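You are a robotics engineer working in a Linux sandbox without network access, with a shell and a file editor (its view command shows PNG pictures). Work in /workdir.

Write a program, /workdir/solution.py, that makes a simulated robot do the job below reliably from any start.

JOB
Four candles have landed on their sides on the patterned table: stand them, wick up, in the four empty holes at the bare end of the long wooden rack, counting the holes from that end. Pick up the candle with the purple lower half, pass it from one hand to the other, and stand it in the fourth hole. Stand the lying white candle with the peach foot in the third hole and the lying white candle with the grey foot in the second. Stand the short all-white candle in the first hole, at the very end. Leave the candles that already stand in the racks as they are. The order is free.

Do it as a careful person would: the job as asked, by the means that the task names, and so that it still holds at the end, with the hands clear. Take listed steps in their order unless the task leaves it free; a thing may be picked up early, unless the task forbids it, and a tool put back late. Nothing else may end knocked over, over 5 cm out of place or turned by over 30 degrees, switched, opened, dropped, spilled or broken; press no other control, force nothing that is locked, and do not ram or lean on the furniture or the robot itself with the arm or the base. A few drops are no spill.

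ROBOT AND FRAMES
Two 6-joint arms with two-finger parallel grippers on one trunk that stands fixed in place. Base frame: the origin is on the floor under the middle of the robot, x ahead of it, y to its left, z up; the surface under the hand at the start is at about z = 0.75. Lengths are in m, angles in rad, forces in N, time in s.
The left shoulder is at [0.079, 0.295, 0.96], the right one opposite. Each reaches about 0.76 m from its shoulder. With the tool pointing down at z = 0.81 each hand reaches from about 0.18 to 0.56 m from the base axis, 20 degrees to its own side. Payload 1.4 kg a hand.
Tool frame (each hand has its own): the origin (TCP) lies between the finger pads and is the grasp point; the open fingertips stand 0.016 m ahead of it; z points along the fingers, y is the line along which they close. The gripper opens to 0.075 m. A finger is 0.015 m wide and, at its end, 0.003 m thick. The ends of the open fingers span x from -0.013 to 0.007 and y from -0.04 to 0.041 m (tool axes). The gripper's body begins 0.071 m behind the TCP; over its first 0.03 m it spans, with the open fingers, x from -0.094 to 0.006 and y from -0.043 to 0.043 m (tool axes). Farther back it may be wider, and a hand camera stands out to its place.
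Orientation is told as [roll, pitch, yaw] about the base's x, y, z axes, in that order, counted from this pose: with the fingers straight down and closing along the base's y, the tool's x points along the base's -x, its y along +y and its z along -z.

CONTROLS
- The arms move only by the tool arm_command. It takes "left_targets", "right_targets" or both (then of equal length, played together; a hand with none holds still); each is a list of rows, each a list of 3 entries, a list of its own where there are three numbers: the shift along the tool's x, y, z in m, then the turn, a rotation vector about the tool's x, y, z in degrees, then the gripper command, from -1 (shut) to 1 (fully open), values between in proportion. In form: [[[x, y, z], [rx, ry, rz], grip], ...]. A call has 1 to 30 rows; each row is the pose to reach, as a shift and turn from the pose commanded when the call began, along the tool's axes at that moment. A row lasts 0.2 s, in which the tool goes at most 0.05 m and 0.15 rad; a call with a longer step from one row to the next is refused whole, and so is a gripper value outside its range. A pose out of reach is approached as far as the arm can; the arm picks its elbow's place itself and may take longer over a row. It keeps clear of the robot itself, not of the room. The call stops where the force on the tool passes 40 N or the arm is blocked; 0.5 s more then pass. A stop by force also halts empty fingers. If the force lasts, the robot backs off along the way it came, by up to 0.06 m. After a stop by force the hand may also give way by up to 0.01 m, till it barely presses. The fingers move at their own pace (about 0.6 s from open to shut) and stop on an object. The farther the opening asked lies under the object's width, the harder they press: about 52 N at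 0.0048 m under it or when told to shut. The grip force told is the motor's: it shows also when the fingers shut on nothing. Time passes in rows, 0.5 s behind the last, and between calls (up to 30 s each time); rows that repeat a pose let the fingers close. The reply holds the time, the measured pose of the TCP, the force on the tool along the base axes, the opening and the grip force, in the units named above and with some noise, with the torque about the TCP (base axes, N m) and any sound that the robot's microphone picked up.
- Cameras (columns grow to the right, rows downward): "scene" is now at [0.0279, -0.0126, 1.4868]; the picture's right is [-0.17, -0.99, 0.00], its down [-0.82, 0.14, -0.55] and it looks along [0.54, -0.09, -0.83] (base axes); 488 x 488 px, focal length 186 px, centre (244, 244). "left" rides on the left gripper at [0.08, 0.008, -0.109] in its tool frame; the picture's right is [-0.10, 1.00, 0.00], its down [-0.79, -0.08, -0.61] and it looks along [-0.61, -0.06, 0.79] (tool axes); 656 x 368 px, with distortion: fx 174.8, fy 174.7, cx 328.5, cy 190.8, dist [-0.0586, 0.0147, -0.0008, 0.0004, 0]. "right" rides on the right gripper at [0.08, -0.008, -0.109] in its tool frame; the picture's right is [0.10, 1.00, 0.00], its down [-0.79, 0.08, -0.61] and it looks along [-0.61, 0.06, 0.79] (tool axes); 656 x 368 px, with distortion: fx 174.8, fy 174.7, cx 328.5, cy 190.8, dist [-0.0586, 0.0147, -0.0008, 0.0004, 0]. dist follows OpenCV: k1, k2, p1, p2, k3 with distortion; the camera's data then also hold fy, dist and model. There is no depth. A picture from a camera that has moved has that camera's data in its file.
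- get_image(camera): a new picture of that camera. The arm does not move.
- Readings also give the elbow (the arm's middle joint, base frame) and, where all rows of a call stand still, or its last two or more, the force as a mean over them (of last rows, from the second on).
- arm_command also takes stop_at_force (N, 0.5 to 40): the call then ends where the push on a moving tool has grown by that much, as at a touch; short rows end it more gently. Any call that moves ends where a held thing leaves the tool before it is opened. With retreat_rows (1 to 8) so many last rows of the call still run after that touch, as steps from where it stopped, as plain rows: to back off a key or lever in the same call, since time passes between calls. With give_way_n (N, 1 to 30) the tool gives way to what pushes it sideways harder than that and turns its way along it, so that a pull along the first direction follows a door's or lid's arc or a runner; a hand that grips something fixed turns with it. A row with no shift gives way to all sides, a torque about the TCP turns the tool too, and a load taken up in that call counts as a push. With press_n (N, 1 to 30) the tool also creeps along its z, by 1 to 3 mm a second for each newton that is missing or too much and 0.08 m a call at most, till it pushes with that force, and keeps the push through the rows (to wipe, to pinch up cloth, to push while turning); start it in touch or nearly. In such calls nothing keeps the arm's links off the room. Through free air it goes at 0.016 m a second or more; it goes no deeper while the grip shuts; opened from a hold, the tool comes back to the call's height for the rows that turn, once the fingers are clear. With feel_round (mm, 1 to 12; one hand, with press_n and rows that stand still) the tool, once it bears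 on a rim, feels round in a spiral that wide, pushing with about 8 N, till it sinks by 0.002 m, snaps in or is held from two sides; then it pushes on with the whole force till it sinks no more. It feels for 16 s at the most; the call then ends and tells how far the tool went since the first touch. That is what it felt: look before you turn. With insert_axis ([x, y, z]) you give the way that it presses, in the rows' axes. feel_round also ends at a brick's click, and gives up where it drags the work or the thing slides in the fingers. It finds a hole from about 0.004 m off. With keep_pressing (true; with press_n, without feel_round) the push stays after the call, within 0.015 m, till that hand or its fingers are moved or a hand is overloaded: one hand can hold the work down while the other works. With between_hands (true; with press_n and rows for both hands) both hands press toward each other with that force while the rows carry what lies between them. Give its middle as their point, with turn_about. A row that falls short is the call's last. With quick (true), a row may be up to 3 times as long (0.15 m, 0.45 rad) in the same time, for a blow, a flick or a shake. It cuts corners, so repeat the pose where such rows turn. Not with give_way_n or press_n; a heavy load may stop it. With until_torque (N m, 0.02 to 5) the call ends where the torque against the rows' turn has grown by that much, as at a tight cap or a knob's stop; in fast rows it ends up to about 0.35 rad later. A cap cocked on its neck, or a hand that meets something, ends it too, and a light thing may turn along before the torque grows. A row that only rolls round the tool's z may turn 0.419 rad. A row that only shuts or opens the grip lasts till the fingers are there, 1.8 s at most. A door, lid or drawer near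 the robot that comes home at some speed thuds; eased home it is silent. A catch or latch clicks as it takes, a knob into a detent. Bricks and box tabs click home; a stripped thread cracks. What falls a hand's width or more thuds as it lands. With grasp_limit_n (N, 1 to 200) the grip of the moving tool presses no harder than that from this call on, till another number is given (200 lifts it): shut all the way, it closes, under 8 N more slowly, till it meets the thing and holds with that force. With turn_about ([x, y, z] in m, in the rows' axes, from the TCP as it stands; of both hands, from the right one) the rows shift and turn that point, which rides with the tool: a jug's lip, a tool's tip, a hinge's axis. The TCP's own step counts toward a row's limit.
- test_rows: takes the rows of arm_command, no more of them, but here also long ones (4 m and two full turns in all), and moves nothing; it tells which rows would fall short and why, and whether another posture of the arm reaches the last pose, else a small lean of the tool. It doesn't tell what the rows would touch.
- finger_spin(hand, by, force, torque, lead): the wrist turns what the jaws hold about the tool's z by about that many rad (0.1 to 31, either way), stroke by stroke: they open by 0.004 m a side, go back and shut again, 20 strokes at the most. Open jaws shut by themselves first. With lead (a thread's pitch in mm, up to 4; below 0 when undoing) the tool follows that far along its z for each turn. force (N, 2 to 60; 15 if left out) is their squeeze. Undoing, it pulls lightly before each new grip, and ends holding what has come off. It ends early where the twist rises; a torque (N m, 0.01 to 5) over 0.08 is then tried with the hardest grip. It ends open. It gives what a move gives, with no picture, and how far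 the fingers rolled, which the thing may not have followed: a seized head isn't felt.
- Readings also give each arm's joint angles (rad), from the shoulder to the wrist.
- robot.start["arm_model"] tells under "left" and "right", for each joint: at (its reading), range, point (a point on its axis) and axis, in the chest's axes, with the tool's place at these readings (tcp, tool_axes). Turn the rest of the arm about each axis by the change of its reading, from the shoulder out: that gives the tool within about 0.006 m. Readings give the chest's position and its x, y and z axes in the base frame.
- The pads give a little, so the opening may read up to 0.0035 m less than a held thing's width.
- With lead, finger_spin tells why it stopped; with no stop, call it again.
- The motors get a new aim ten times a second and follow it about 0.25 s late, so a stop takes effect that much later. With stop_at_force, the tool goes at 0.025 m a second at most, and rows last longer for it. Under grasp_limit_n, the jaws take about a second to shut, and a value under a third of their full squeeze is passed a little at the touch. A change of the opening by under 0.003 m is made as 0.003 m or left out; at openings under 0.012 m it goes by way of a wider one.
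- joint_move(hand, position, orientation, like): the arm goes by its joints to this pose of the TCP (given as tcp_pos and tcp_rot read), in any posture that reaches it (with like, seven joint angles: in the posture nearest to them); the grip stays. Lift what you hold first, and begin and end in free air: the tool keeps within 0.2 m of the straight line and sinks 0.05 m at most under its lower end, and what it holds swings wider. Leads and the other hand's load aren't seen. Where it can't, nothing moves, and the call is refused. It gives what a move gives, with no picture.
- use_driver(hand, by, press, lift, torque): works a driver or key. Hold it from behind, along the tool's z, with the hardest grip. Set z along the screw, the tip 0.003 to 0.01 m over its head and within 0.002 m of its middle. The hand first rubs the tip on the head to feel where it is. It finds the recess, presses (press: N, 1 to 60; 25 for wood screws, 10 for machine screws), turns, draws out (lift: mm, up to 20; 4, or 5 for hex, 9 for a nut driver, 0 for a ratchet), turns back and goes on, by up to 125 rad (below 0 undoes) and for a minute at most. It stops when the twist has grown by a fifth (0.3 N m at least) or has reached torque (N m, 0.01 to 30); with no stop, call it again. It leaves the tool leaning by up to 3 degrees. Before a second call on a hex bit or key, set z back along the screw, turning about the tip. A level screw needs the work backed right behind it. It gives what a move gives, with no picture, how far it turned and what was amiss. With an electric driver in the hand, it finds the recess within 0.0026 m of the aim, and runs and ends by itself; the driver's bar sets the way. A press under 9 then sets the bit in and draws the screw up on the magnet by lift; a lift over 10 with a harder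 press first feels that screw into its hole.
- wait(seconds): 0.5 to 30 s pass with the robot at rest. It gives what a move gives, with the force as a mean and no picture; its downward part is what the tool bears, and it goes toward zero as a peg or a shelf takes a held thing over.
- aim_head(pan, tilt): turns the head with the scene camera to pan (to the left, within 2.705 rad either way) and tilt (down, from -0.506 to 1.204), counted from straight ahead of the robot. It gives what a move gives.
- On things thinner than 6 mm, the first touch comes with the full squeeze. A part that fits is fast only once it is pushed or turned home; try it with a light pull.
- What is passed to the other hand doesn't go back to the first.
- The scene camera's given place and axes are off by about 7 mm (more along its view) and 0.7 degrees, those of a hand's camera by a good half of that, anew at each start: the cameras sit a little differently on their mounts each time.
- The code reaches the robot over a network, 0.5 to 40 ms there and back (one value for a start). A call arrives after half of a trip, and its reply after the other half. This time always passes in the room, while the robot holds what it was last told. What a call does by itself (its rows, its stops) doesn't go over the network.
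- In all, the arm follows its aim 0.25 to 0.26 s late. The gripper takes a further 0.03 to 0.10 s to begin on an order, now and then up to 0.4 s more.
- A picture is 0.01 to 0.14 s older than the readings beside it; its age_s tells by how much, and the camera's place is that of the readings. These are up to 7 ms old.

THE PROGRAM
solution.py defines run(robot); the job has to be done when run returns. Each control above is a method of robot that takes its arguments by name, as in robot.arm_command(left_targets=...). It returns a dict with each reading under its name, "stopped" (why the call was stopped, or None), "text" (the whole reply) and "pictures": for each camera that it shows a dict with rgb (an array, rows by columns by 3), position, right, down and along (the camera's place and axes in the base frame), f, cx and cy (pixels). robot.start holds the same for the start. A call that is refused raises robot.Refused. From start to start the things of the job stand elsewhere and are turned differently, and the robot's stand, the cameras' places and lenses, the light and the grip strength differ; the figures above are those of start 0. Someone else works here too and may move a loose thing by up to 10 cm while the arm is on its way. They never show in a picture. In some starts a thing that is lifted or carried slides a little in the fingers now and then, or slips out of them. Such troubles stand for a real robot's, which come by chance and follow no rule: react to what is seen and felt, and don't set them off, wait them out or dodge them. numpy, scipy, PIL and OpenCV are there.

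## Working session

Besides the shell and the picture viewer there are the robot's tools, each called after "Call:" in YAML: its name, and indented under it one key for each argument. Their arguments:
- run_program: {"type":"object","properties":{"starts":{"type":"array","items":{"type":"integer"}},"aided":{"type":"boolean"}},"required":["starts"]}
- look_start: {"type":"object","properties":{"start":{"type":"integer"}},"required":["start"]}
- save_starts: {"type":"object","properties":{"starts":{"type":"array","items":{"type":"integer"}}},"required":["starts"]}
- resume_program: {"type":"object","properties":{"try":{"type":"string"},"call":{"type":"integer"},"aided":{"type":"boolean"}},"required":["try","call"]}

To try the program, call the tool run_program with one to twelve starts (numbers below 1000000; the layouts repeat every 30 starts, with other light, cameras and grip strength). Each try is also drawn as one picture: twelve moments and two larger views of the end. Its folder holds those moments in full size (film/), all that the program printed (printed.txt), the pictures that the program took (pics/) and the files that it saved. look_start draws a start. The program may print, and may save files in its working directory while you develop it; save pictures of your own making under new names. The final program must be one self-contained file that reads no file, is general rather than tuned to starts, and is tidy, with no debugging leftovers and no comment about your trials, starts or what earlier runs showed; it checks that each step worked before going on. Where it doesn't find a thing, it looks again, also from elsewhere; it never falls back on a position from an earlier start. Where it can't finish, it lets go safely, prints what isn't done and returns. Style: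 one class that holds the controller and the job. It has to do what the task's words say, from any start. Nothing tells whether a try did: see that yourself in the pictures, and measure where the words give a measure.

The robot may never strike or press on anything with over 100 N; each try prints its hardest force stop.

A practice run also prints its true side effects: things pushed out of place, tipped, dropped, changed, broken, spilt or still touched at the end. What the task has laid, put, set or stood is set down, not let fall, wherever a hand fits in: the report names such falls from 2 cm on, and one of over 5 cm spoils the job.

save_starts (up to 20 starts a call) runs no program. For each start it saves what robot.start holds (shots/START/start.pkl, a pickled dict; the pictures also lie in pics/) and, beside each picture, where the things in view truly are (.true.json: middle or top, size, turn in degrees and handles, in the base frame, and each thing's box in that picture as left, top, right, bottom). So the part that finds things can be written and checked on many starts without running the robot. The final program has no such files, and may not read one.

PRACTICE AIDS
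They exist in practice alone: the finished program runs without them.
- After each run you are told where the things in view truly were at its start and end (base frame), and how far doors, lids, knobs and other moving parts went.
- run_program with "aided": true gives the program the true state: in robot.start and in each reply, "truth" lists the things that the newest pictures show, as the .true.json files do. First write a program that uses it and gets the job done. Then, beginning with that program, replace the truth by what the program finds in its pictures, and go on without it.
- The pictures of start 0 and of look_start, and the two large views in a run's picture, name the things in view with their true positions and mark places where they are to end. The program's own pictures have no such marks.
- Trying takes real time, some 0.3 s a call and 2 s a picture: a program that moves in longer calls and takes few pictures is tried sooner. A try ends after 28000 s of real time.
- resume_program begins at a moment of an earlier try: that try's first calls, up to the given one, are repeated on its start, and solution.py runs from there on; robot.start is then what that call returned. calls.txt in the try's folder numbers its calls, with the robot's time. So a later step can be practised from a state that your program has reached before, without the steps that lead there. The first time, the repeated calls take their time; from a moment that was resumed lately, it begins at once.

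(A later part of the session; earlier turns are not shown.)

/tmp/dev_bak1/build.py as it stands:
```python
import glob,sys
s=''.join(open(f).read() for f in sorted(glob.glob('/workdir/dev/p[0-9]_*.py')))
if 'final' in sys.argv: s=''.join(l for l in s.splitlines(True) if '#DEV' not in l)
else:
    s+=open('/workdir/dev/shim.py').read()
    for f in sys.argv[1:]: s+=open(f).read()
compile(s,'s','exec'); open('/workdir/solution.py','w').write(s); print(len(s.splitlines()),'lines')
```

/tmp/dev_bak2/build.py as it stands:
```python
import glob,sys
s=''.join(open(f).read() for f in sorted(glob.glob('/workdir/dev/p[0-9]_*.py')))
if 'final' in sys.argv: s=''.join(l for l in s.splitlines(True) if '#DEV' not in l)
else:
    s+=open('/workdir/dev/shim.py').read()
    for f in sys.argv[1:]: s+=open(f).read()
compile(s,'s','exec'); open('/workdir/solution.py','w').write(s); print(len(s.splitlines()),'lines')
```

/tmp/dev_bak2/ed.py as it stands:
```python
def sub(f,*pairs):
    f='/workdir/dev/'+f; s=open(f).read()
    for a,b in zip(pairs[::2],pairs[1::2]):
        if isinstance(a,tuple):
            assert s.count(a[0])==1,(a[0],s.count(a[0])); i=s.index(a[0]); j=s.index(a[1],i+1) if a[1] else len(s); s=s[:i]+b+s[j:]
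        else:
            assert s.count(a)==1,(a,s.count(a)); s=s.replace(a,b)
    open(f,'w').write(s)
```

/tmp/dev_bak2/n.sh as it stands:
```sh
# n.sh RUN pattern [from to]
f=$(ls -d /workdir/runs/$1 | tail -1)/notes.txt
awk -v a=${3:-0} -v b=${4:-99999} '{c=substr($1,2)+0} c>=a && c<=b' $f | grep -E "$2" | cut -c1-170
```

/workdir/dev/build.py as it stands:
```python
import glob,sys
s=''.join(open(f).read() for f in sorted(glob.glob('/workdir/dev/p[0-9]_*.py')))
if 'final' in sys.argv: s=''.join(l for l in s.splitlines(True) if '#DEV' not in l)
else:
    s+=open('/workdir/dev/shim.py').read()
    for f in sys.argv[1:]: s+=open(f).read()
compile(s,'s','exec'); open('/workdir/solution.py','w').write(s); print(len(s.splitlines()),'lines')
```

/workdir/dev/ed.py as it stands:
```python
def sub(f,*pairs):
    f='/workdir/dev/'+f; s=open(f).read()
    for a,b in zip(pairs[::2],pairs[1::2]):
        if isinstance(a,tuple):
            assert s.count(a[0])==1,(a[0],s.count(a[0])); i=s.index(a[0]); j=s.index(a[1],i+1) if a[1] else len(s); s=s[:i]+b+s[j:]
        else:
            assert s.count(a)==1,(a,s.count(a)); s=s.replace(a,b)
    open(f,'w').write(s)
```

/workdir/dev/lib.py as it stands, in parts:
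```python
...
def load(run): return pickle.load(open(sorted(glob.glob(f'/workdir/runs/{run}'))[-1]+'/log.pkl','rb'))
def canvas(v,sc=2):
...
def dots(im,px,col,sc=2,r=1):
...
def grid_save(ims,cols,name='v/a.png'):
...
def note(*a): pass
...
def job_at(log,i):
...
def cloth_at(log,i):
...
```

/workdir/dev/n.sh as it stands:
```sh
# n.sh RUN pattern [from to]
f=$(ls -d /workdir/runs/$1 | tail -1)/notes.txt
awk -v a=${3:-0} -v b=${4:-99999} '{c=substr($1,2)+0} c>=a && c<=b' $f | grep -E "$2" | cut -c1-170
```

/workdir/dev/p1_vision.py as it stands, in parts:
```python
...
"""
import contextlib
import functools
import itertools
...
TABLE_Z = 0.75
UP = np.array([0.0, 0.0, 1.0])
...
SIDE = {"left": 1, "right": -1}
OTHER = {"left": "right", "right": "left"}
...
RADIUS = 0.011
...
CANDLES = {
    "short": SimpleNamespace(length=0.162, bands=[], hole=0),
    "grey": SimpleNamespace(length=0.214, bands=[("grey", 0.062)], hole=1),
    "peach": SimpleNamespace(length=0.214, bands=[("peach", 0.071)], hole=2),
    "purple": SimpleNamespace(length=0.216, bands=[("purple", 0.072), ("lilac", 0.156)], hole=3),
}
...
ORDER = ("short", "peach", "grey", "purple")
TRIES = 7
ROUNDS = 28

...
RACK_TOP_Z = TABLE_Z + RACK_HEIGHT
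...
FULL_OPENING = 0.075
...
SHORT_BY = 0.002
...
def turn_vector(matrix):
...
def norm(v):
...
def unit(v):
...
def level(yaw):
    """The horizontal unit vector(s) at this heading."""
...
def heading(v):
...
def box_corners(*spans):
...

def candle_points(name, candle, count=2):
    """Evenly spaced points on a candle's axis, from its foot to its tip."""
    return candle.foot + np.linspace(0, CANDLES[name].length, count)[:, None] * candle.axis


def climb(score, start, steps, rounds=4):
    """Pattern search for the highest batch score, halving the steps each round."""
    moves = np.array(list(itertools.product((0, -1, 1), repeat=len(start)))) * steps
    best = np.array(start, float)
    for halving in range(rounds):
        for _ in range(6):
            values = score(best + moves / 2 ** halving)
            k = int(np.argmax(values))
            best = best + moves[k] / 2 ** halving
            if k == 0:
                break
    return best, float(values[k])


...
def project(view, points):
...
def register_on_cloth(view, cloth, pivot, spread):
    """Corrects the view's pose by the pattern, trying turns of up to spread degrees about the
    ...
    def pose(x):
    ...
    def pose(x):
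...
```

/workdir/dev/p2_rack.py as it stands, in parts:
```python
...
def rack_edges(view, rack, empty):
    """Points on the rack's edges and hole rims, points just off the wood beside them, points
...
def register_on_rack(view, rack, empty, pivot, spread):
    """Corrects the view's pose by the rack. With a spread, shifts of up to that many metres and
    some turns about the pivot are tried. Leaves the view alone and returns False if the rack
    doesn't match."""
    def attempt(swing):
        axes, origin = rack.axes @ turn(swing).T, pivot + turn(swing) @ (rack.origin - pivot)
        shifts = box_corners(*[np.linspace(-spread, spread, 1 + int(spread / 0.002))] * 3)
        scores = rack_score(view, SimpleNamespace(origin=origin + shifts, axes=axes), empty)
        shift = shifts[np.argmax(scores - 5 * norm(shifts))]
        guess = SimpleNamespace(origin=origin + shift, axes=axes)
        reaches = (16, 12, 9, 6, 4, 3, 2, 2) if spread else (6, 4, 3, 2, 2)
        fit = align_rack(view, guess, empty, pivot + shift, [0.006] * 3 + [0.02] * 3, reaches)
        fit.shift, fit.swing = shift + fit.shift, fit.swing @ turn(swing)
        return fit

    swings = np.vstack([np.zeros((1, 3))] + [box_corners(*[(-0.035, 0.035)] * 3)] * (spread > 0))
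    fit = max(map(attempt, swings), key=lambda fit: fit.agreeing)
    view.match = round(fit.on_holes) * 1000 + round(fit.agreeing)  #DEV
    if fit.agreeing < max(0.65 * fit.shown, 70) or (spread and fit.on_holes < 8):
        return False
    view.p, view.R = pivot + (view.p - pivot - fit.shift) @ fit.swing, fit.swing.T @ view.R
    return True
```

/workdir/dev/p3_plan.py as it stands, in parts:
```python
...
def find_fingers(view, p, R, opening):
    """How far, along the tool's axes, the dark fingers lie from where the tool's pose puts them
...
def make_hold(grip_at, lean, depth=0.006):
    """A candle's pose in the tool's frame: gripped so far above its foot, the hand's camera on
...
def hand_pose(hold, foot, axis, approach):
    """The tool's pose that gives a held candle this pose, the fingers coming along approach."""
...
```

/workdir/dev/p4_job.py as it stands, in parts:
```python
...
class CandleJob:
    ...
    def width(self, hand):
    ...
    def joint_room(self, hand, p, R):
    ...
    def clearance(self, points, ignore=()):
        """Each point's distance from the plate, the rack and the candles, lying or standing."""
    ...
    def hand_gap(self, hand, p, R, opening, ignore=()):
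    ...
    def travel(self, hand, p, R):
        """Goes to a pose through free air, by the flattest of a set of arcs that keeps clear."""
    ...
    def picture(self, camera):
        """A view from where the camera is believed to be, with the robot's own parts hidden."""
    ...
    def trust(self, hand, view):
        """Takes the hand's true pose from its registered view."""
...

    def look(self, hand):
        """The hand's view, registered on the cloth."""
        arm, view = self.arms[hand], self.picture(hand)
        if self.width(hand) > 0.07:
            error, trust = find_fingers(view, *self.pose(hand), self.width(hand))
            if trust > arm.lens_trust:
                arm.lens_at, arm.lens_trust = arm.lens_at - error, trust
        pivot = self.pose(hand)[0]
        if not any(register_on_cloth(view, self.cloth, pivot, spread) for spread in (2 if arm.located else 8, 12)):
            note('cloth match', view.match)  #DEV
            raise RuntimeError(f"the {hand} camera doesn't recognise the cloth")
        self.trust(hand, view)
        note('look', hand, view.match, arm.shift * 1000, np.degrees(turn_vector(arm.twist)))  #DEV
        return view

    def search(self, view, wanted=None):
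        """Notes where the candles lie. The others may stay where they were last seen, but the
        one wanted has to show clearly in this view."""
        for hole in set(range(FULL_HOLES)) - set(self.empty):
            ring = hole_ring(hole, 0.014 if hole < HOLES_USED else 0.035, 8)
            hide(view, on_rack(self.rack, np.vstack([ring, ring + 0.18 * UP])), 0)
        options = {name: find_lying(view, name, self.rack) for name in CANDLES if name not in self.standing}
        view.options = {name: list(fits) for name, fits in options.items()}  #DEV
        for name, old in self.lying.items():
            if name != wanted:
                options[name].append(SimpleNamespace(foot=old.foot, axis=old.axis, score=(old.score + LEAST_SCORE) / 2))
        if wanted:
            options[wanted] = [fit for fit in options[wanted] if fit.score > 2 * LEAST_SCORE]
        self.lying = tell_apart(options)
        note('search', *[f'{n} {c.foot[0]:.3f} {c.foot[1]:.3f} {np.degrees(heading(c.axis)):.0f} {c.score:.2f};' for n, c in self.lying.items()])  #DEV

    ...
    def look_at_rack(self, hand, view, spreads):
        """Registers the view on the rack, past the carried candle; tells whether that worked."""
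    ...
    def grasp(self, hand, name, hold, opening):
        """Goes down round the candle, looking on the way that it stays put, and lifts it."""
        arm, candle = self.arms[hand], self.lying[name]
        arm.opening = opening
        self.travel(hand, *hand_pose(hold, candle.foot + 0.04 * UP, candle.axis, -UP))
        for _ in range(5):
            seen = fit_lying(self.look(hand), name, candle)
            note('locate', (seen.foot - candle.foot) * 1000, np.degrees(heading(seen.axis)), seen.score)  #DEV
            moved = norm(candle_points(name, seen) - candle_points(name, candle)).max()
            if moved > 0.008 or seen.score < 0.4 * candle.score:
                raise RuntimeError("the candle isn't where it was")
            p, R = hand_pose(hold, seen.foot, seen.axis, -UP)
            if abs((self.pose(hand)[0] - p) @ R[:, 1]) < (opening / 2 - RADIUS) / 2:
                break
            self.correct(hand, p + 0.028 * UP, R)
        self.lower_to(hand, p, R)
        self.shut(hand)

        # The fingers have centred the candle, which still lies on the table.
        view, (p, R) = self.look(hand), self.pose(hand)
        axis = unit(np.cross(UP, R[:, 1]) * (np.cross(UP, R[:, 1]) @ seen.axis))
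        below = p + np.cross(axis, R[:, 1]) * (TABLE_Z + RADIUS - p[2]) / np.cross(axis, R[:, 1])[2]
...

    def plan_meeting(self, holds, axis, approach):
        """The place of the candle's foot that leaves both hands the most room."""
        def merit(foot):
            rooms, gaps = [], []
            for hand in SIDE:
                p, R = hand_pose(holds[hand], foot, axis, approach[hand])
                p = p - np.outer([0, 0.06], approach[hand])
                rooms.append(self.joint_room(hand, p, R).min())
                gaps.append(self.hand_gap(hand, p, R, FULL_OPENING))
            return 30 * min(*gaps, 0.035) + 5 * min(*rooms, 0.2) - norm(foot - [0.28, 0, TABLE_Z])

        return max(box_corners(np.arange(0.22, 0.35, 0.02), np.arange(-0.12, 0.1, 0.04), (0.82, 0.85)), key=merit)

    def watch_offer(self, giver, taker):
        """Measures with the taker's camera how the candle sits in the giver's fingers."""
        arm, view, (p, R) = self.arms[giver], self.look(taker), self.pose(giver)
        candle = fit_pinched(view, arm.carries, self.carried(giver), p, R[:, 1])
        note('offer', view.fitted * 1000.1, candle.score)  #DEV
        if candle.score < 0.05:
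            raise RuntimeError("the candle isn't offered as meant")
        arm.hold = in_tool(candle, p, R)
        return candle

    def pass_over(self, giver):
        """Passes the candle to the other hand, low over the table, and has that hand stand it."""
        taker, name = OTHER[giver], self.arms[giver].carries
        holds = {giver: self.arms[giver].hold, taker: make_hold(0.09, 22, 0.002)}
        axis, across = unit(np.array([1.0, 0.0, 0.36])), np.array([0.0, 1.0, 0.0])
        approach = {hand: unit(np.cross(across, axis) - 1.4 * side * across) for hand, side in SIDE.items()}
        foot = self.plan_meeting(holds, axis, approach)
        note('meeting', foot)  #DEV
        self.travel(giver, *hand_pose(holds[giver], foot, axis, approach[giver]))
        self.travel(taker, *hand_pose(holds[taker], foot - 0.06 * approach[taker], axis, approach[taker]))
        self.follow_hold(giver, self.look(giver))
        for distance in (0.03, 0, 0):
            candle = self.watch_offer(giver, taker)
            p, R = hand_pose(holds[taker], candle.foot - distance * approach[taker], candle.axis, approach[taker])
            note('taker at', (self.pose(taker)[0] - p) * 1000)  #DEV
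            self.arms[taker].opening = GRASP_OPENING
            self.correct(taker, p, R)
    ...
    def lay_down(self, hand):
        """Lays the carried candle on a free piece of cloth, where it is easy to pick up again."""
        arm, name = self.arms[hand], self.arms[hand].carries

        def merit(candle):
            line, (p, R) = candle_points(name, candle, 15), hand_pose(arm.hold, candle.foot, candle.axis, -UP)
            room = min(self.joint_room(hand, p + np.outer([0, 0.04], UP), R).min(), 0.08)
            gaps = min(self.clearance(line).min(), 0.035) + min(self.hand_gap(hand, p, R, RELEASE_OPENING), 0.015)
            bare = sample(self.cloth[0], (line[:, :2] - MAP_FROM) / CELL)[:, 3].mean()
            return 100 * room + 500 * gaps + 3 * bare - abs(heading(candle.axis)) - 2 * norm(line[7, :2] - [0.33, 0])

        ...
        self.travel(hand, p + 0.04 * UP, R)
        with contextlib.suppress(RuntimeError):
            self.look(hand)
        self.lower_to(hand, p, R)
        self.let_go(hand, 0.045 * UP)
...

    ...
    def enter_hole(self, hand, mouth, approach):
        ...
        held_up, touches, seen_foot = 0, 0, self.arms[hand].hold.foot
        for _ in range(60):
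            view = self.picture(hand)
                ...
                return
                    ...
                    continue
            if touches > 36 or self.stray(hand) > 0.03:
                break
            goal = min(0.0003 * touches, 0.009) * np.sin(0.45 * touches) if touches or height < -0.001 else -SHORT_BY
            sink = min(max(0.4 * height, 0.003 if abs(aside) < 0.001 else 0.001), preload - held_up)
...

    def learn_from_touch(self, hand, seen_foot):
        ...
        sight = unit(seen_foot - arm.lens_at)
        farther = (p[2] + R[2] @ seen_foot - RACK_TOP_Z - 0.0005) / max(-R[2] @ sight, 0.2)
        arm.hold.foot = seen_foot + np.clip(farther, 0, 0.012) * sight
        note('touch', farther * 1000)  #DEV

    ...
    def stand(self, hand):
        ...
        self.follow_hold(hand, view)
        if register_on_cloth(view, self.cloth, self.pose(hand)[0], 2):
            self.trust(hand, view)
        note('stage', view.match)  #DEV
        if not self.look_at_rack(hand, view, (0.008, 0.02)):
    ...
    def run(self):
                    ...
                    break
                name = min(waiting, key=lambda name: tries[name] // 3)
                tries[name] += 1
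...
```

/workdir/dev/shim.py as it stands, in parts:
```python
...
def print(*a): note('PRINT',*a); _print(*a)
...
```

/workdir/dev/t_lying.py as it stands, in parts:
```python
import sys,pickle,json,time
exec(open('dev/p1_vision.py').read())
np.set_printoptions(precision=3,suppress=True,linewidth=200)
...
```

```bash
cd /workdir/dev; cat > e.py <<'EOF'
from ed import sub
sub('p1_vision.py',
('def candle_points','def climb'),
'''def candle_points(name, candle, count=2, beyond=0.0):
    """Evenly spaced points on a candle's axis, from its foot to its tip or so far beyond."""
    return candle.foot + np.linspace(0, CANDLES[name].length + beyond, count)[:, None] * candle.axis


''')
sub('p4_job.py',
("    def plan_meeting","    def watch_offer"),
'''    def plan_meeting(self, name, holds):
        """The candle's foot and axis, and each hand's approach, that leave all three the most room."""
        def merit(meeting):
            foot, axis, approach = meeting
            line = candle_points(name, SimpleNamespace(foot=foot, axis=axis), 15)
            rooms, gaps = [], [self.clearance(line).min() - RADIUS]
            for hand in SIDE:
                p, R = hand_pose(holds[hand], foot, axis, approach[hand])
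                p = p - np.outer([0, 0.06], approach[hand])
                rooms.append(self.joint_room(hand, p, R).min())
                gaps.append(self.hand_gap(hand, p, R, FULL_OPENING))
            self.info = np.array(gaps + rooms)  #DEV
            return 30 * min(*gaps, 0.035) + 5 * min(*rooms, 0.2) - norm(foot - [0.28, 0, TABLE_Z]) - abs(axis[1]) / 4

        meetings = []
        for yaw in np.arange(-0.6, 0.7, 0.3):
            axis, across = unit(level(yaw) + 0.36 * UP), level(yaw + np.pi / 2)
            approach = {hand: unit(np.cross(across, axis) - 1.4 * side * across) for hand, side in SIDE.items()}
            feet = box_corners(np.arange(0.23, 0.32, 0.02), np.arange(-0.16, 0.1, 0.04), (0.82, 0.85))
            meetings += [(foot, axis, approach) for foot in feet]
        best = max(meetings, key=merit); merit(best); note('meeting', best[0], best[1], self.info); return best  #DEV
        return max(meetings, key=merit)

''',
("        axis, across = unit(np.array([1.0","        self.travel(giver, *hand_pose(holds"),
"        foot, axis, approach = self.plan_meeting(name, holds)\n",
"np.clip(farther, 0, 0.012) * sight","np.clip(0.85 * farther, -0.01, 0.012) * (farther > -0.016) * sight",
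)
sub('p1_vision.py',
('def candle_points','def climb'),
'''def candle_points(name, candle, count=2):
    """Evenly spaced points on a candle's axis, from its foot to its tip."""
    return candle.foot + np.linspace(0, CANDLES[name].length, count)[:, None] * candle.axis


''')
EOF
python e.py; cat > t_m.py <<'EOF'
exec(open('/workdir/dev/lib.py').read())
for run in sorted(sum((glob.glob(f'/workdir/runs/{r}') for r in sys.argv[1:]),[])):
    log=load(os.path.basename(run))
    for i,e in enumerate(log):
        if e['tag'][-2:]==['pass_over','look']:
            j=job_at(log,i); h=e['cam']; t=time.time(); f,a,_=j.plan_meeting('purple',{h:j.arms[h].hold,OTHER[h]:make_hold(0.09,22,0.002)}); print(run[-11:],j.rack.origin[:2],f,round(heading(a),1),j.info,round(time.time()-t,1)); break
EOF
python t_m.py '012_start1' '01[356]*'
```

```text
/012_start1 [ 0.499 -0.015] [0.29 0.   0.82] 0.6 [0.037 0.038 0.064 0.588 0.476] 1.1
013_start12 [ 0.488 -0.115] [ 0.29 -0.08  0.82] 0.6 [0.041 0.041 0.037 0.643 0.434] 1.2
/013_start2 [ 0.512 -0.127] [ 0.29 -0.04  0.82] 0.6 [0.044 0.038 0.056 0.512 0.411] 1.0
/013_start3 [ 0.535 -0.13 ] [0.29 0.   0.82] 0.6 [0.042 0.041 0.054 0.617 0.521] 1.1
/013_start7 [ 0.496 -0.062] [ 0.29 -0.04  0.82] 0.6 [0.038 0.041 0.055 0.534 0.437] 1.1
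015_start19 [ 0.509 -0.08 ] [ 0.29 -0.04  0.82] 0.6 [0.055 0.041 0.055 0.499 0.441] 1.1
/015_start4 [ 0.496 -0.057] [ 0.29 -0.04  0.85] 0.3 [0.055 0.035 0.036 0.811 0.464] 1.0
/015_start5 [ 0.507 -0.119] [ 0.29 -0.04  0.82] 0.6 [0.038 0.038 0.042 0.575 0.458] 1.1
/015_start6 [ 0.5   -0.076] [ 0.29 -0.04  0.82] 0.6 [0.051 0.041 0.052 0.64  0.405] 1.0
/015_start8 [ 0.526 -0.091] [ 0.29 -0.04  0.82] 0.6 [0.056 0.041 0.063 0.491 0.47 ] 1.1
/016_start4 [ 0.496 -0.058] [0.29 0.   0.82] 0.6 [0.037 0.041 0.039 0.543 0.426] 1.1
```

```bash
cd /workdir; python dev/build.py
```

```text
1494 lines
```

Call:
run_program:
  starts: [5,12,9,10]
  aided: true

```text
start 5: the program ran to its end; ended at 228 s after 182 calls; force stops 0; side effects: none; picture: runs/017_start5/film.png
truly, at the start (base frame, m): lilac dipped candle middle [0.383, -0.2, 0.761], turned 90.0 degrees; third free rack hole top [0.482, 0.018, 0.773], turned 90.0 degrees; drying block middle [1.694, -1.1, 0.823], turned -102.0 degrees; peach dipped candle middle [0.349, 0.117, 0.761], turned 90.0 degrees; fourth free rack hole top [0.512, -0.032, 0.773], turned 90.0 degrees; grey dipped candle middle [0.349, 0.017, 0.761], turned 90.0 degrees; fifth free rack hole top [0.482, -0.082, 0.773], turned 90.0 degrees; short candle middle [0.357, -0.1, 0.761], turned 90.0 degrees; last free rack hole top [0.512, -0.132, 0.773], turned 90.0 degrees; dotted candle middle [0.475, 0.217, 0.875], turned 159.0 degrees; mint dipped candle middle [0.499, 0.181, 0.875], turned 161.0 degrees; gold dot candle middle [0.512, 0.068, 0.886], turned -150.0 degrees; copper painted candle middle [0.497, 0.247, 0.876], turned 160.0 degrees; cloud pattern candle middle [0.472, 0.289, 0.875], turned 157.0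 degrees; end drying rack middle [0.498, 0.1, 0.773], turned 90.0 degrees; spotted candle middle [0.498, 0.314, 0.878], turned 159.0 degrees
truly, at the end (base frame, m): lilac dipped candle middle [0.483, 0.019, 0.886], turned -167.0 degrees; third free rack hole top [0.483, 0.018, 0.773], turned 90.0 degrees; drying block middle [1.694, -1.1, 0.823], turned -102.0 degrees; peach dipped candle middle [0.514, -0.031, 0.886], turned 95.0 degrees; fourth free rack hole top [0.513, -0.031, 0.773], turned 90.0 degrees; grey dipped candle middle [0.484, -0.081, 0.886], turned 83.0 degrees; fifth free rack hole top [0.483, -0.082, 0.773], turned 90.0 degrees; short candle middle [0.514, -0.131, 0.86], turned 113.0 degrees; last free rack hole top [0.513, -0.131, 0.773], turned 90.0 degrees; paint brush middle [0.402, 0.466, 0.809], turned -43.0 degrees; ribbed glass middle [0.315, 0.547, 0.806], turned 90.0 degrees; paint brush middle [0.397, 0.478, 0.804], turned -45.0 degrees; mobile phone middle [0.185, 0.418, 0.754], turned 92.0 degrees; lavender candle middle [0.484, 0.494, 0.875], turned 154.0 degrees; fir sprig candle middle [0.495, 0.403, 0.879], turned 156.0 degrees; brush pot middle [0.42, 0.493, 0.775], turned 90.0 degrees

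start 12: the program ran to its end; ended at 408 s after 225 calls; force stops 0; side effects: none; picture: runs/017_start12/film.png
truly, at the start (base frame, m): lilac dipped candle middle [0.383, -0.2, 0.761], turned 90.0 degrees; third free rack hole top [0.482, 0.018, 0.773], turned 90.0 degrees; drying block middle [1.572, -1.101, 0.823], turned -145.0 degrees; peach dipped candle middle [0.349, 0.117, 0.761], turned 90.0 degrees; fourth free rack hole top [0.512, -0.032, 0.773], turned 90.0 degrees; grey dipped candle middle [0.349, 0.017, 0.761], turned 90.0 degrees; fifth free rack hole top [0.482, -0.082, 0.773], turned 90.0 degrees; short candle middle [0.357, -0.1, 0.761], turned 90.0 degrees; last free rack hole top [0.512, -0.132, 0.773], turned 90.0 degrees; gold dot candle middle [0.512, 0.068, 0.886], turned -150.0 degrees; dotted candle middle [0.475, 0.217, 0.875], turned 159.0 degrees; mint dipped candle middle [0.499, 0.181, 0.875], turned 161.0 degrees; copper painted candle middle [0.497, 0.247, 0.876], turned 160.0 degrees; end drying rack middle [0.498, 0.1, 0.773], turned 90.0 degrees; cloud pattern candle middle [0.472, 0.289, 0.875], turned 157.0 degrees; spotted candle middle [0.498, 0.314, 0.878], turned 159.0 degrees
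truly, at the end (base frame, m): lilac dipped candle middle [0.484, 0.019, 0.886], turned -167.0 degrees; third free rack hole top [0.484, 0.018, 0.773], turned 90.0 degrees; drying block middle [1.572, -1.101, 0.823], turned -145.0 degrees; peach dipped candle middle [0.292, 0.033, 0.761], turned 66.0 degrees; fourth free rack hole top [0.514, -0.032, 0.773], turned 90.0 degrees; grey dipped candle middle [0.484, -0.082, 0.886], turned 87.0 degrees; fifth free rack hole top [0.485, -0.082, 0.773], turned 90.0 degrees; short candle middle [0.515, -0.131, 0.86], turned 113.0 degrees; last free rack hole top [0.515, -0.132, 0.773], turned 90.0 degrees; paint brush middle [0.402, 0.466, 0.809], turned -43.0 degrees; ribbed glass middle [0.315, 0.547, 0.806], turned 90.0 degrees; mobile phone middle [0.185, 0.418, 0.754], turned 92.0 degrees; fir sprig candle middle [0.495, 0.403, 0.879], turned 156.0 degrees; lavender candle middle [0.484, 0.494, 0.875], turned 154.0 degrees; plastic pot middle [0.394, 0.327, 0.775], turned 90.0 degrees; holly candle middle [0.505, 0.459, 0.876], turned 156.0 degrees
Setback: the candle isn't where it was
Setback: the candle isn't where it was
Setback: the candle isn't where it was
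Setback: the candle isn't where it was
Setback: the rack isn't where it was
Setback: the rack isn't where it was
Setback: the rack isn't where it was
Not done: the peach candle doesn't stand in hole 3.

start 9: the program ran to its end; ended at 242 s after 169 calls; force stops 0; side effects: none; picture: runs/017_start9/film.png
truly, at the start (base frame, m): lilac dipped candle middle [0.383, -0.15, 0.761], turned 90.0 degrees; third free rack hole top [0.482, 0.069, 0.773], turned 90.0 degrees; drying block middle [1.701, -1.083, 0.823], turned 0.0 degrees; peach dipped candle middle [0.348, 0.168, 0.761], turned 90.0 degrees; fourth free rack hole top [0.512, 0.019, 0.773], turned 90.0 degrees; grey dipped candle middle [0.349, 0.068, 0.761], turned 90.0 degrees; fifth free rack hole top [0.482, -0.031, 0.773], turned 90.0 degrees; short candle middle [0.357, -0.05, 0.761], turned 90.0 degrees; last free rack hole top [0.512, -0.081, 0.773], turned 90.0 degrees; gold dot candle middle [0.512, 0.119, 0.886], turned -150.0 degrees; mint dipped candle middle [0.498, 0.231, 0.875], turned 161.0 degrees; dotted candle middle [0.475, 0.267, 0.875], turned 159.0 degrees; end drying rack middle [0.498, 0.15, 0.773], turned 90.0 degrees; copper painted candle middle [0.497, 0.297, 0.876], turned 160.0 degrees; cloud pattern candle middle [0.472, 0.339, 0.875], turned 157.0 degrees; spotted candle middle [0.498, 0.364, 0.878], turned 159.0 degrees
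truly, at the end (base frame, m): lilac dipped candle middle [0.484, 0.069, 0.886], turned -166.0 degrees; third free rack hole top [0.484, 0.069, 0.773], turned 90.0 degrees; drying block middle [1.701, -1.083, 0.823], turned 0.0 degrees; peach dipped candle middle [0.514, 0.019, 0.886], turned 15.0 degrees; fourth free rack hole top [0.514, 0.019, 0.773], turned 90.0 degrees; grey dipped candle middle [0.484, -0.032, 0.886], turned 87.0 degrees; fifth free rack hole top [0.484, -0.031, 0.773], turned 90.0 degrees; short candle middle [0.514, -0.081, 0.86], turned 113.0 degrees; last free rack hole top [0.515, -0.081, 0.773], turned 90.0 degrees; paint brush middle [0.402, 0.516, 0.809], turned -43.0 degrees; paint brush middle [0.397, 0.528, 0.804], turned -45.0 degrees; mobile phone middle [0.185, 0.468, 0.754], turned 92.0 degrees; ribbed glass middle [0.315, 0.597, 0.806], turned 90.0 degrees; plastic pot middle [0.394, 0.377, 0.775], turned 90.0 degrees; fir sprig candle middle [0.495, 0.454, 0.879], turned 156.0 degrees; cloud pattern candle middle [0.472, 0.339, 0.875], turned 157.0 degrees
Setback: the candle isn't where it was

start 10: the program ran to its end; ended at 246 s after 239 calls; force stops 0; side effects: none; picture: runs/017_start10/film.png
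truly, at the start (base frame, m): lilac dipped candle middle [0.433, -0.2, 0.761], turned 90.0 degrees; third free rack hole top [0.532, 0.018, 0.773], turned 90.0 degrees; drying block middle [1.723, -1.1, 0.823], turned -9.0 degrees; peach dipped candle middle [0.399, 0.117, 0.761], turned 90.0 degrees; fourth free rack hole top [0.562, -0.032, 0.773], turned 90.0 degrees; grey dipped candle middle [0.399, 0.017, 0.761], turned 90.0 degrees; fifth free rack hole top [0.532, -0.082, 0.773], turned 90.0 degrees; short candle middle [0.407, -0.1, 0.761], turned 90.0 degrees; last free rack hole top [0.562, -0.132, 0.773], turned 90.0 degrees; dotted candle middle [0.525, 0.217, 0.875], turned 159.0 degrees; gold dot candle middle [0.562, 0.068, 0.886], turned -150.0 degrees; mint dipped candle middle [0.549, 0.181, 0.875], turned 161.0 degrees; copper painted candle middle [0.547, 0.247, 0.876], turned 160.0 degrees; cloud pattern candle middle [0.522, 0.289, 0.875], turned 157.0 degrees; end drying rack middle [0.548, 0.1, 0.773], turned 90.0 degrees; plastic pot middle [0.444, 0.327, 0.775], turned 90.0 degrees
truly, at the end (base frame, m): lilac dipped candle middle [0.531, 0.019, 0.886], turned -167.0 degrees; third free rack hole top [0.531, 0.018, 0.773], turned 90.0 degrees; drying block middle [1.723, -1.1, 0.823], turned -9.0 degrees; peach dipped candle middle [0.56, -0.031, 0.886], turned 96.0 degrees; fourth free rack hole top [0.561, -0.032, 0.773], turned 90.0 degrees; grey dipped candle middle [0.531, -0.082, 0.886], turned 87.0 degrees; fifth free rack hole top [0.53, -0.082, 0.773], turned 90.0 degrees; short candle middle [0.559, -0.131, 0.86], turned 113.0 degrees; last free rack hole top [0.56, -0.132, 0.773], turned 90.0 degrees; mobile phone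 middle [0.235, 0.418, 0.754], turned 92.0 degrees; ribbed glass middle [0.365, 0.547, 0.806], turned 90.0 degrees; paint brush middle [0.452, 0.466, 0.809], turned -43.0 degrees; paint brush middle [0.447, 0.478, 0.804], turned -45.0 degrees; paint brush middle [0.442, 0.579, 0.821], turned -10.0 degrees; paint brush middle [0.449, 0.574, 0.828], turned -7.0 degrees; paint brush middle [0.457, 0.576, 0.824], turned -4.0 degrees
```

```bash
cd /workdir; python dev/moved.py '017*'; sh dev/n.sh 017_start12 'PRINT|plan |locate|grasped|stage|ins|lay |rack' 38 | awk '!/ins/ || ++k<0' | cut -c1-140 | head -70; python dev/ins.py 017_start10
```

```text
017_start12 p18-19 grasp peach [0.349 0.117 0.761]->[0.305 0.137 0.761]
017_start12 p19-20 run peach [0.305 0.137 0.761]->[0.251 0.154 0.761]
017_start12 p70-71 run peach [0.292 0.036 0.798]->[0.287 0.036 0.761]
017_start12 p76-77 run peach [ 0.297 -0.011  0.813]->[ 0.295 -0.013  0.761]
017_start12 p82-83 run peach [0.291 0.033 0.801]->[0.292 0.033 0.761]
017_start9 p19-20 grasp peach [0.348 0.168 0.761]->[0.297 0.154 0.761]
017_start9 p20-21 run peach [0.297 0.154 0.761]->[0.278 0.147 0.761]
c44 p17 rack [0.489 -0.115 0.797] [-0.005 1.000 -0.000] 1.443 [0.490 -0.115 0.797] [0.237 0.746 0.746 0.765 0.148 0.800] [0.009 0.000 -0.008
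c44 p17 plan peach left stand (0.500 0.008 0.074 18.000 0.050)
c46 p18 plan peach left stand (0.570 0.007 0.074 18.000 0.050)
c48 p19 locate [17.4 4.0 0.0] -1.965 -0.331
c48 p19 PRINT Setback: the candle isn't where it was
c52 p20 rack [0.489 -0.115 0.797] [-0.005 1.000 -0.000] 1.443 [0.490 -0.115 0.797] [0.236 0.743 0.745 0.764 0.154 0.800] [0.009 0.000 -0.008
c52 p20 plan peach left stand (0.590 0.004 0.092 24.000 0.050)
c54 p21 plan peach left stand (0.570 0.011 0.095 24.000 0.050)
c56 p22 locate [7.9 -2.6 0.0] -20.856 0.266
c56 p22 PRINT Setback: the candle isn't where it was
c60 p23 rack [0.489 -0.115 0.797] [-0.005 1.000 -0.000] 1.445 [0.490 -0.115 0.797] [0.233 0.744 0.749 0.768 0.150 0.800] [0.009 0.000 -0.008
c60 p23 plan peach left stand (0.600 0.006 0.095 24.000 0.050)
c62 p24 plan peach left stand (0.560 0.011 0.095 24.000 0.050)
c64 p25 locate [8.9 -3.4 0.0] -20.902 0.273
c64 p25 PRINT Setback: the candle isn't where it was
c68 p26 rack [0.489 -0.115 0.797] [-0.005 1.000 -0.000] 1.445 [0.489 -0.115 0.797] [0.243 0.746 0.746 0.766 0.147 0.799] [0.009 0.000 -0.008
c68 p26 plan grey left stand (0.280 0.015 0.095 24.000 0.050)
c70 p27 plan grey left stand (0.260 0.014 0.095 24.000 0.050)
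c72 p28 locate [2.8 0.2 0.0] 0.362 0.359
c76 p29 grasped [84.2 0.2 43.0] [-0.910 0.000 -0.414] planned [84.3 0.0 44.1] lag 0.006 0.021 0.004 0.001
c79 p30 stage 0.908
c101 p40 rack [0.489 -0.115 0.797] [-0.005 1.000 -0.000] 1.449 [0.492 -0.115 0.797] [0.227 0.400 0.714 0.749 0.179 0.827] [0.009 0.000 -0.00
c101 p40 plan purple right pass_over (0.570 0.008 0.033 -12.000 0.050)
c103 p41 plan purple right pass_over (0.580 0.010 0.033 -12.000 0.050)
c105 p42 locate [-3.3 -0.0 0.0] 0.551 0.297
c109 p43 grasped [29.2 -0.0 -2.2] [-0.978 0.000 0.210] planned [33.5 0.0 -1.0] lag 0.004 0.021 0.004 0.005
c126 p49 stage 0.786
c150 p60 rack [0.489 -0.115 0.797] [-0.005 1.000 -0.000] 1.441 [0.492 -0.115 0.797] [0.238 0.405 0.721 0.398 0.192 0.829] [0.009 0.000 -0.00
c150 p60 plan peach left stand (0.550 0.007 0.095 24.000 0.050)
c152 p61 plan peach left stand (0.570 0.008 0.092 24.000 0.050)
c154 p62 locate [8.6 -3.7 0.0] -20.890 0.255
c154 p62 PRINT Setback: the candle isn't where it was
c158 p63 rack [0.489 -0.115 0.797] [-0.005 1.000 -0.000] 1.443 [0.492 -0.115 0.797] [0.235 0.406 0.729 0.389 0.198 0.827] [0.009 0.000 -0.00
c158 p63 plan peach right stand (0.370 0.004 0.095 24.000 0.050)
c165 p65 plan peach left stand (0.570 0.004 0.092 24.000 0.050)
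c167 p66 plan peach left stand (0.570 0.008 0.092 24.000 0.050)
c169 p67 locate [3.8 -2.1 0.0] -20.925 0.250
c173 p68 grasped [83.4 -0.2 43.9] [-0.916 0.000 -0.402] planned [81.6 0.0 42.9] lag 0.008 0.021 0.007 0.000
c176 p69 stage 0.329
c176 p69 PRINT Setback: the rack isn't where it was
c177 p69 lay [0.181 0.092 0.761] -22.918
c185 p71 rack [0.489 -0.115 0.797] [-0.005 1.000 -0.000] 1.434 [0.492 -0.115 0.797] [0.248 0.407 0.728 0.394 0.199 0.828] [0.009 0.000 -0.00
c185 p71 plan peach left stand (0.350 0.028 0.092 24.000 0.050)
c187 p72 plan peach left stand (0.320 0.028 0.092 24.000 0.050)
c189 p73 locate [-0.611 0.669 0.000] -22.721 0.378
c193 p74 grasped [80.7 0.6 43.0] [-0.912 0.000 -0.410] planned [81.6 0.0 42.9] lag 0.008 0.021 0.006 0.001
c196 p75 stage 0.937
c196 p75 PRINT Setback: the rack isn't where it was
c197 p75 lay [0.181 -0.042 0.761] 22.918
c205 p77 rack [0.489 -0.115 0.797] [-0.005 1.000 -0.000] 1.443 [0.492 -0.115 0.797] [0.253 0.409 0.727 0.402 0.204 0.832] [0.009 0.000 -0.00
c205 p77 plan peach left stand (0.620 0.016 0.092 24.000 0.050)
c207 p78 plan peach left stand (0.640 0.017 0.092 24.000 0.050)
c209 p79 locate [0.205 -0.115 0.000] 23.963 0.354
c213 p80 grasped [82.2 0.4 44.3] [-0.909 0.000 -0.417] planned [81.6 0.0 42.9] lag 0.007 0.021 0.006 0.000
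c216 p81 stage 0.382
c216 p81 PRINT Setback: the rack isn't where it was
c217 p81 lay [0.181 0.092 0.761] -22.918
c225 p83 rack [0.489 -0.115 0.797] [-0.005 1.000 -0.000] 1.442 [0.492 -0.115 0.797] [0.243 0.407 0.728 0.388 0.194 0.829] [0.009 0.000 -0.00
c225 p83 PRINT Not done: the peach candle doesn't stand in hole 3.
10 c18 p5 short r hov 7 ent 39 t 28 -3.7 n 99 118471 err [[-2, -2, 1], [-4, -2, -1]] (3, '3') [-6.2 -2.0 -24.2] 0.011
10 c123 p56 peach l hov 3 ent 6 t 0  n 99 56283 err [[-2, 0, -1], [0, 1, 0]] (7, '7') [0.4 0.0 -21.9] -0.000
10 c157 p70 grey l hov 5 ent 9 t 0  n 99 34204 err [[0, 0, 1], [-1, 0, 1]] (6, '6') [-0.4 -0.3 -23.9] 0.004
10 c215 p94 purple r hov 2 ent 8 t 0  n 99 36236 err [[-1, -1, 0], [-1, -2, 1]] (6, '7') [-1.7 -2.4 -24.2] 0.001
```

```bash
cd /workdir; cat > dev/t_c.py <<'EOF'
exec(open('/workdir/dev/lib.py').read())
log=load(sys.argv[1]); ims=[]
for i in map(int,sys.argv[2].split(',')):
    j=job_at(log,i); j.cloth=cloth_at(log,i); h=log[i]['cam']
    for sp in(2,4,6):
        v=j.picture(h); p0,R0=v.p,v.R; ok=register_on_cloth(v,j.cloth,j.pose(h)[0],sp); print(i,sp,ok,round(v.match,2),(v.p-p0)*1000,np.degrees(turn_vector(v.R@R0.T)))
        if ok: j.trust(h,v); break
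    ok=j.look_at_rack(h,v,[0.008]); print('  rack',ok,v.match,j.arms[h].drift-log[i]['job']['arms'][h].drift)
    im=canvas(v,1); dots(im,project(v,rack_edges(v,j.rack,j.empty)[0]),(0,0,255),1,0.7); ims.append(im[:200])
grid_save(ims,2)
EOF
python dev/t_c.py 017_start12 69,75,81,49
```

```text
69 2 False 0.33 [0. 0. 0.] [0. 0. 0.]
69 4 True 0.93 [ -0.711   2.581 -13.292] [ 1.823  0.189 -1.223]
  rack False 150 [0. 0. 0.]
75 2 True 0.94 [-2.491  1.633 -9.87 ] [ 1.919  0.483 -1.821]
  rack False 151 [0. 0. 0.]
81 2 False 0.38 [0. 0. 0.] [0. 0. 0.]
81 4 True 0.93 [-1.667  3.174  2.361] [ 2.794  3.036 -2.381]
  rack False 152 [0. 0. 0.]
49 2 True 0.79 [-1.675  9.947  8.838] [ 2.245  2.157 -2.598]
  rack True 46332 [-0.001  0.     0.001]
```

View /workdir/v/a.png

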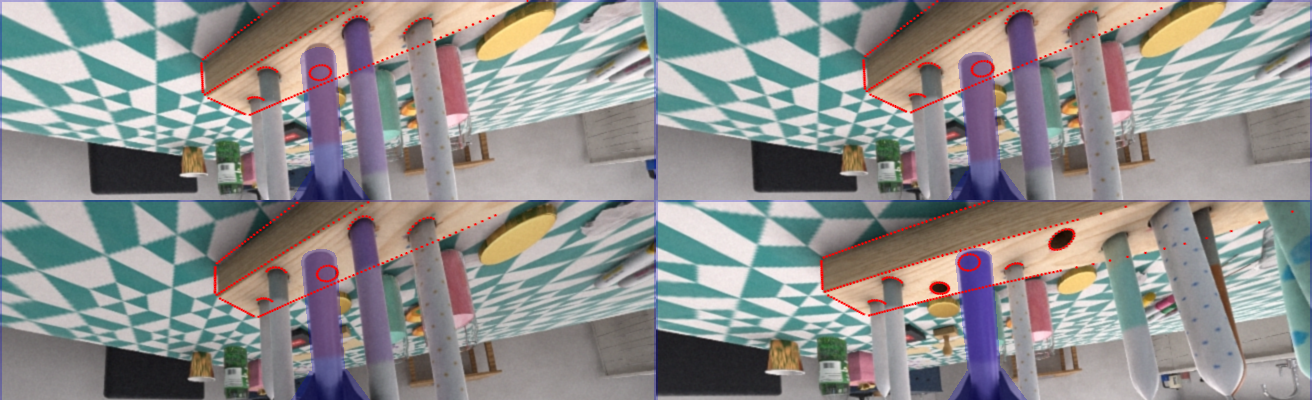

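```bash
cd /workdir; cat > dev/i.sh <<'EOF'
sh /workdir/dev/n.sh $1 'ins|held|touch' $2 $3 | tr -d '[]' | awk '/ins/{s=sprintf("%.1f %.1f %.1f t%.0f/%s n%s l%s e%.0f,%.0f,%.0f",$4,$5,$6,$8,$19,$11,$13,$15,$16,$17); if(!h)print s} /held/{h=1; printf "%s h%.0f %s\n",s,$4,$5} /touch/{print}' | paste - - 
EOF
sh dev/i.sh 017_start10 16 112
```

```text
-7.9 -0.2 14.3 t8/7 n115494 l-7 e-2,-2,1	2.2 2.3 16.5 t6/5 n118471 l-2 e-2,-0,1
2.9 -1.2 14.7 t6/6 n117476 l1 e-1,-0,1	-1.6 -3.2 7.8 t6/6 n110479 l-1 e-1,-1,-2
-1.7 -3.1 7.9 t6/6 n111481 l-1 e-1,-1,-1	-1.8 -2.5 7.8 t6/6 n111480 l-1 e-2,-1,-1
-2.7 -0.4 7.9 t6/6 n111472 l-1 e-1,-1,-1	-2.7 -0.4 7.9 t6/6 n111477 l-1 e-2,-1,-1
-2.7 -0.4 7.9 t6/6 n111477 l-1 e-2,-1,-1 h0 0	-2.0 -0.2 5.3 t6/6 n109466 l0 e-2,-1,-2 h0 0
-2.7 -0.6 2.8 t6/6 n101446 l0 e-2,-1,-1 h0 0	-1.5 -0.0 0.5 t6/6 n96431 l1 e-2,-1,-2 h0 0
-0.2 0.6 -0.4 t6/6 n96430 l3 e-2,-2,-1 h2 0	0.2 0.6 -0.4 t5/5 n96429 l6 e-2,-2,-1 h5 0
0.9 0.9 -0.6 t5/5 n96426 l8 e-2,-2,-1 h7 0	1.0 0.9 -0.6 t5/4 n96424 l8 e-2,-2,-1 h7 1
c47 p20 touch -3.243	-1.4 0.3 0.3 t4/4 n96426 l8 e-5,-3,-0 h7 2
-1.3 0.4 0.3 t4/4 n96423 l8 e-4,-2,-0 h7 3	-1.3 0.3 0.3 t4/4 n96428 l8 e-4,-3,-0 h7 4
0.3 0.9 0.3 t4/4 n96422 l8 e-4,-2,-0 h7 5	1.4 1.2 0.4 t4/4 n96417 l9 e-4,-2,-0 h8 6
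1.4 1.2 0.3 t4/4 n96418 l9 e-4,-2,-0 h8 7	1.4 1.1 0.4 t4/4 n96421 l9 e-4,-2,-0 h8 8
1.8 1.4 0.1 t4/4 n96419 l9 e-4,-2,-1 h8 9	1.6 1.1 0.0 t3/3 n96419 l10 e-5,-3,-1 h9 10
-2.1 -0.2 0.1 t3/3 n96426 l9 e-4,-2,-1 h8 11	-2.1 -0.3 0.0 t3/3 n96428 l9 e-4,-2,-1 h8 12
-2.1 -0.3 0.1 t3/3 n96425 l10 e-4,-2,-1 h8 13	-2.2 -0.4 0.1 t3/3 n96429 l10 e-4,-2,-0 h8 14
-2.3 -0.5 0.2 t4/3 n96424 l10 e-4,-2,-0 h8 15	c74 p34 touch -3.703
-2.7 -0.6 0.3 t4/3 n96423 l10 e-4,-2,-0 h8 16	-1.1 -0.5 0.4 t4/4 n96427 l10 e-4,-2,-0 h8 17
3.3 0.7 0.3 t4/4 n99427 l10 e-5,-3,-0 h8 18	4.2 0.9 0.5 t4/4 n101429 l10 e-5,-3,-0 h9 19
4.4 1.0 0.4 t4/4 n102434 l10 e-5,-2,-0 h9 20	4.4 0.9 0.3 t4/3 n101428 l11 e-5,-3,-0 h9 21
4.0 0.7 0.2 t3/3 n99422 l11 e-4,-2,-0 h10 22	0.1 -0.9 0.3 t3/3 n96423 l10 e-5,-3,-0 h9 23
-2.5 -1.8 0.2 t3/3 n96428 l11 e-5,-3,-0 h9 24	-6.1 -2.8 -3.3 t4/3 n96451 l8 e-5,-2,-1 h5 25
-6.0 -2.8 -3.4 t4/3 n96450 l8 e-5,-2,-1 h6 25	-6.0 -2.7 -3.4 t3/3 n96451 l9 e-5,-2,-1 h7 25
-6.0 -2.6 -3.5 t4/3 n95447 l10 e-4,-1,-0 h8 25	-6.0 -2.7 -3.5 t3/3 n96451 l11 e-4,-2,-0 h8 25
-5.9 -2.5 -3.7 t3/3 n96446 l12 e-4,-2,-0 h9 26	-5.9 -2.5 -3.6 t3/3 n96445 l12 e-4,-2,-0 h9 27
-6.1 -2.7 -6.0 t3/3 n95444 l10 e-4,-2,-1 h6 28	
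```

```bash
cd /workdir/dev; cat > e.py <<'EOF'
from ed import sub
sub('p1_vision.py',"TRIES = 7\nROUNDS = 28","TRIES = 10\nROUNDS = 36")
sub('p2_rack.py'," or (spread and fit.on_holes < 8)","")
sub('p4_job.py',
"tries[name] // 3","tries[name] // 5",
"""            if moved > 0.008 or seen.score < 0.4 * candle.score:
                raise RuntimeError("the candle isn't where it was")
            p, R = hand_pose(hold, seen.foot, seen.axis, -UP)
            if abs((self.pose(hand)[0] - p) @ R[:, 1]) < (opening / 2 - RADIUS) / 2:
""","""            if moved > 0.02 or seen.score < 0.4 * candle.score:
                raise RuntimeError("the candle isn't where it was")
            candle, (p, R) = seen, hand_pose(hold, seen.foot, seen.axis, -UP)
            if moved < 0.006 and abs((self.pose(hand)[0] - p) @ R[:, 1]) < (opening / 2 - RADIUS) / 2:
""",
("    def look(self","    def search"),
'''    def look_at_cloth(self, hand, view):
        """Registers the hand's view on the cloth; tells whether that worked."""
        spreads = (2, 6, 12) if self.arms[hand].located else (8, 12)
        found = any(register_on_cloth(view, self.cloth, self.pose(hand)[0], spread) for spread in spreads)
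        if found:
            self.trust(hand, view)
        note('look', hand, getattr(view, 'match', 0), self.arms[hand].shift * 1000, np.degrees(turn_vector(self.arms[hand].twist)))  #DEV
        return found

    def look(self, hand):
        """The hand's view, registered on the cloth. Open fingers show how the camera is mounted."""
        arm, view = self.arms[hand], self.picture(hand)
        if self.width(hand) > 0.07:
            error, trust = find_fingers(view, *self.pose(hand), self.width(hand))
            if trust > arm.lens_trust:
                arm.lens_at, arm.lens_trust = arm.lens_at - error, trust
        if not self.look_at_cloth(hand, view):
            raise RuntimeError(f"the {hand} camera doesn't recognise the cloth")
        return view

''',
"""        if register_on_cloth(view, self.cloth, self.pose(hand)[0], 2):
            self.trust(hand, view)
        note('stage', view.match)""","""        self.look_at_cloth(hand, view)
        note('stage', getattr(view, 'match', 0))""",
"""        with contextlib.suppress(RuntimeError):
            self.look(hand)
""","""        self.look_at_cloth(hand, self.picture(hand))
""",
("        farther = (p[2]","        note('touch'"),
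"""        height = p[2] + R[2] @ seen_foot - RACK_TOP_Z
        farther = (height - np.clip(height, -0.0003, 0.001)) / max(-R[2] @ sight, 0.2)
        arm.hold.foot = seen_foot + (min(farther, 0.012) if farther > -0.011 else 0) * sight
""",
"goal = min(0.0003 * touches, 0.009) * np.sin(0.45 * touches) if touches or height < -0.001 else -SHORT_BY",
"sweep = -(0.002 + 0.00025 * touches) * np.sin(0.45 * touches)\n            goal = sweep if touches or height < -0.001 else -SHORT_BY",
"touches > 36","touches > 42","for _ in range(60):","for _ in range(70):",
)
sub('p1_vision.py',"import contextlib\n","")
EOF
python e.py; cd ..; python dev/build.py; sh dev/n.sh 017_start5 'meeting|travel|offer|taker|passed|look' 130 160;  grep -h ' look ' runs/017*/notes.txt | awk '{print $5}' | sort -n | head -8 | tr '\n' ' '
```

```text
1498 lines
c131 p53 look right 0.916 [5.1 9.0 -1.9] [-0.717 0.398 -0.450]
c132 p54 look left 0.951 [3.3 13.3 1.3] [-0.1 -0.5 1.2]
c132 p54 offer [0.000 1.000 0.750] 0.226
c132 p54 taker at [-17.1 24.0 23.9]
c134 p55 look left 0.944 [2.7 13.7 0.9] [-0.2 -0.7 1.2]
c134 p55 offer [0.000 -0.500 0.250] 0.185
c134 p55 taker at [-23.3 20.0 11.7]
c136 p56 look left 0.945 [2.8 13.4 0.9] [-0.2 -0.5 1.2]
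c136 p56 offer [0.500 -0.000 -0.250] 0.126
c136 p56 taker at [-2.2 -2.8 2.0]
c138 p56 passed [86.0 0.2 32.8] [-0.931 0.005 -0.364] planned [82.7 0.0 35.6] [-0.927 0.000 -0.375]
c140 p56 travel right [0.250 -0.450 1.000] [0.000 0.000 0.030] 0.010 gap 0.053 stray 0.010
c142 p57 look left 0.943 [2.8 13.3 1.0] [-0.2 -0.4 1.1]
c142 p57 travel left [0.450 0.036 0.946] [0.000 0.000 0.030] 0.010 gap 0.030 stray 0.003
0.874 0.892 0.904 0.913 0.914 0.916 0.916 0.917 
```

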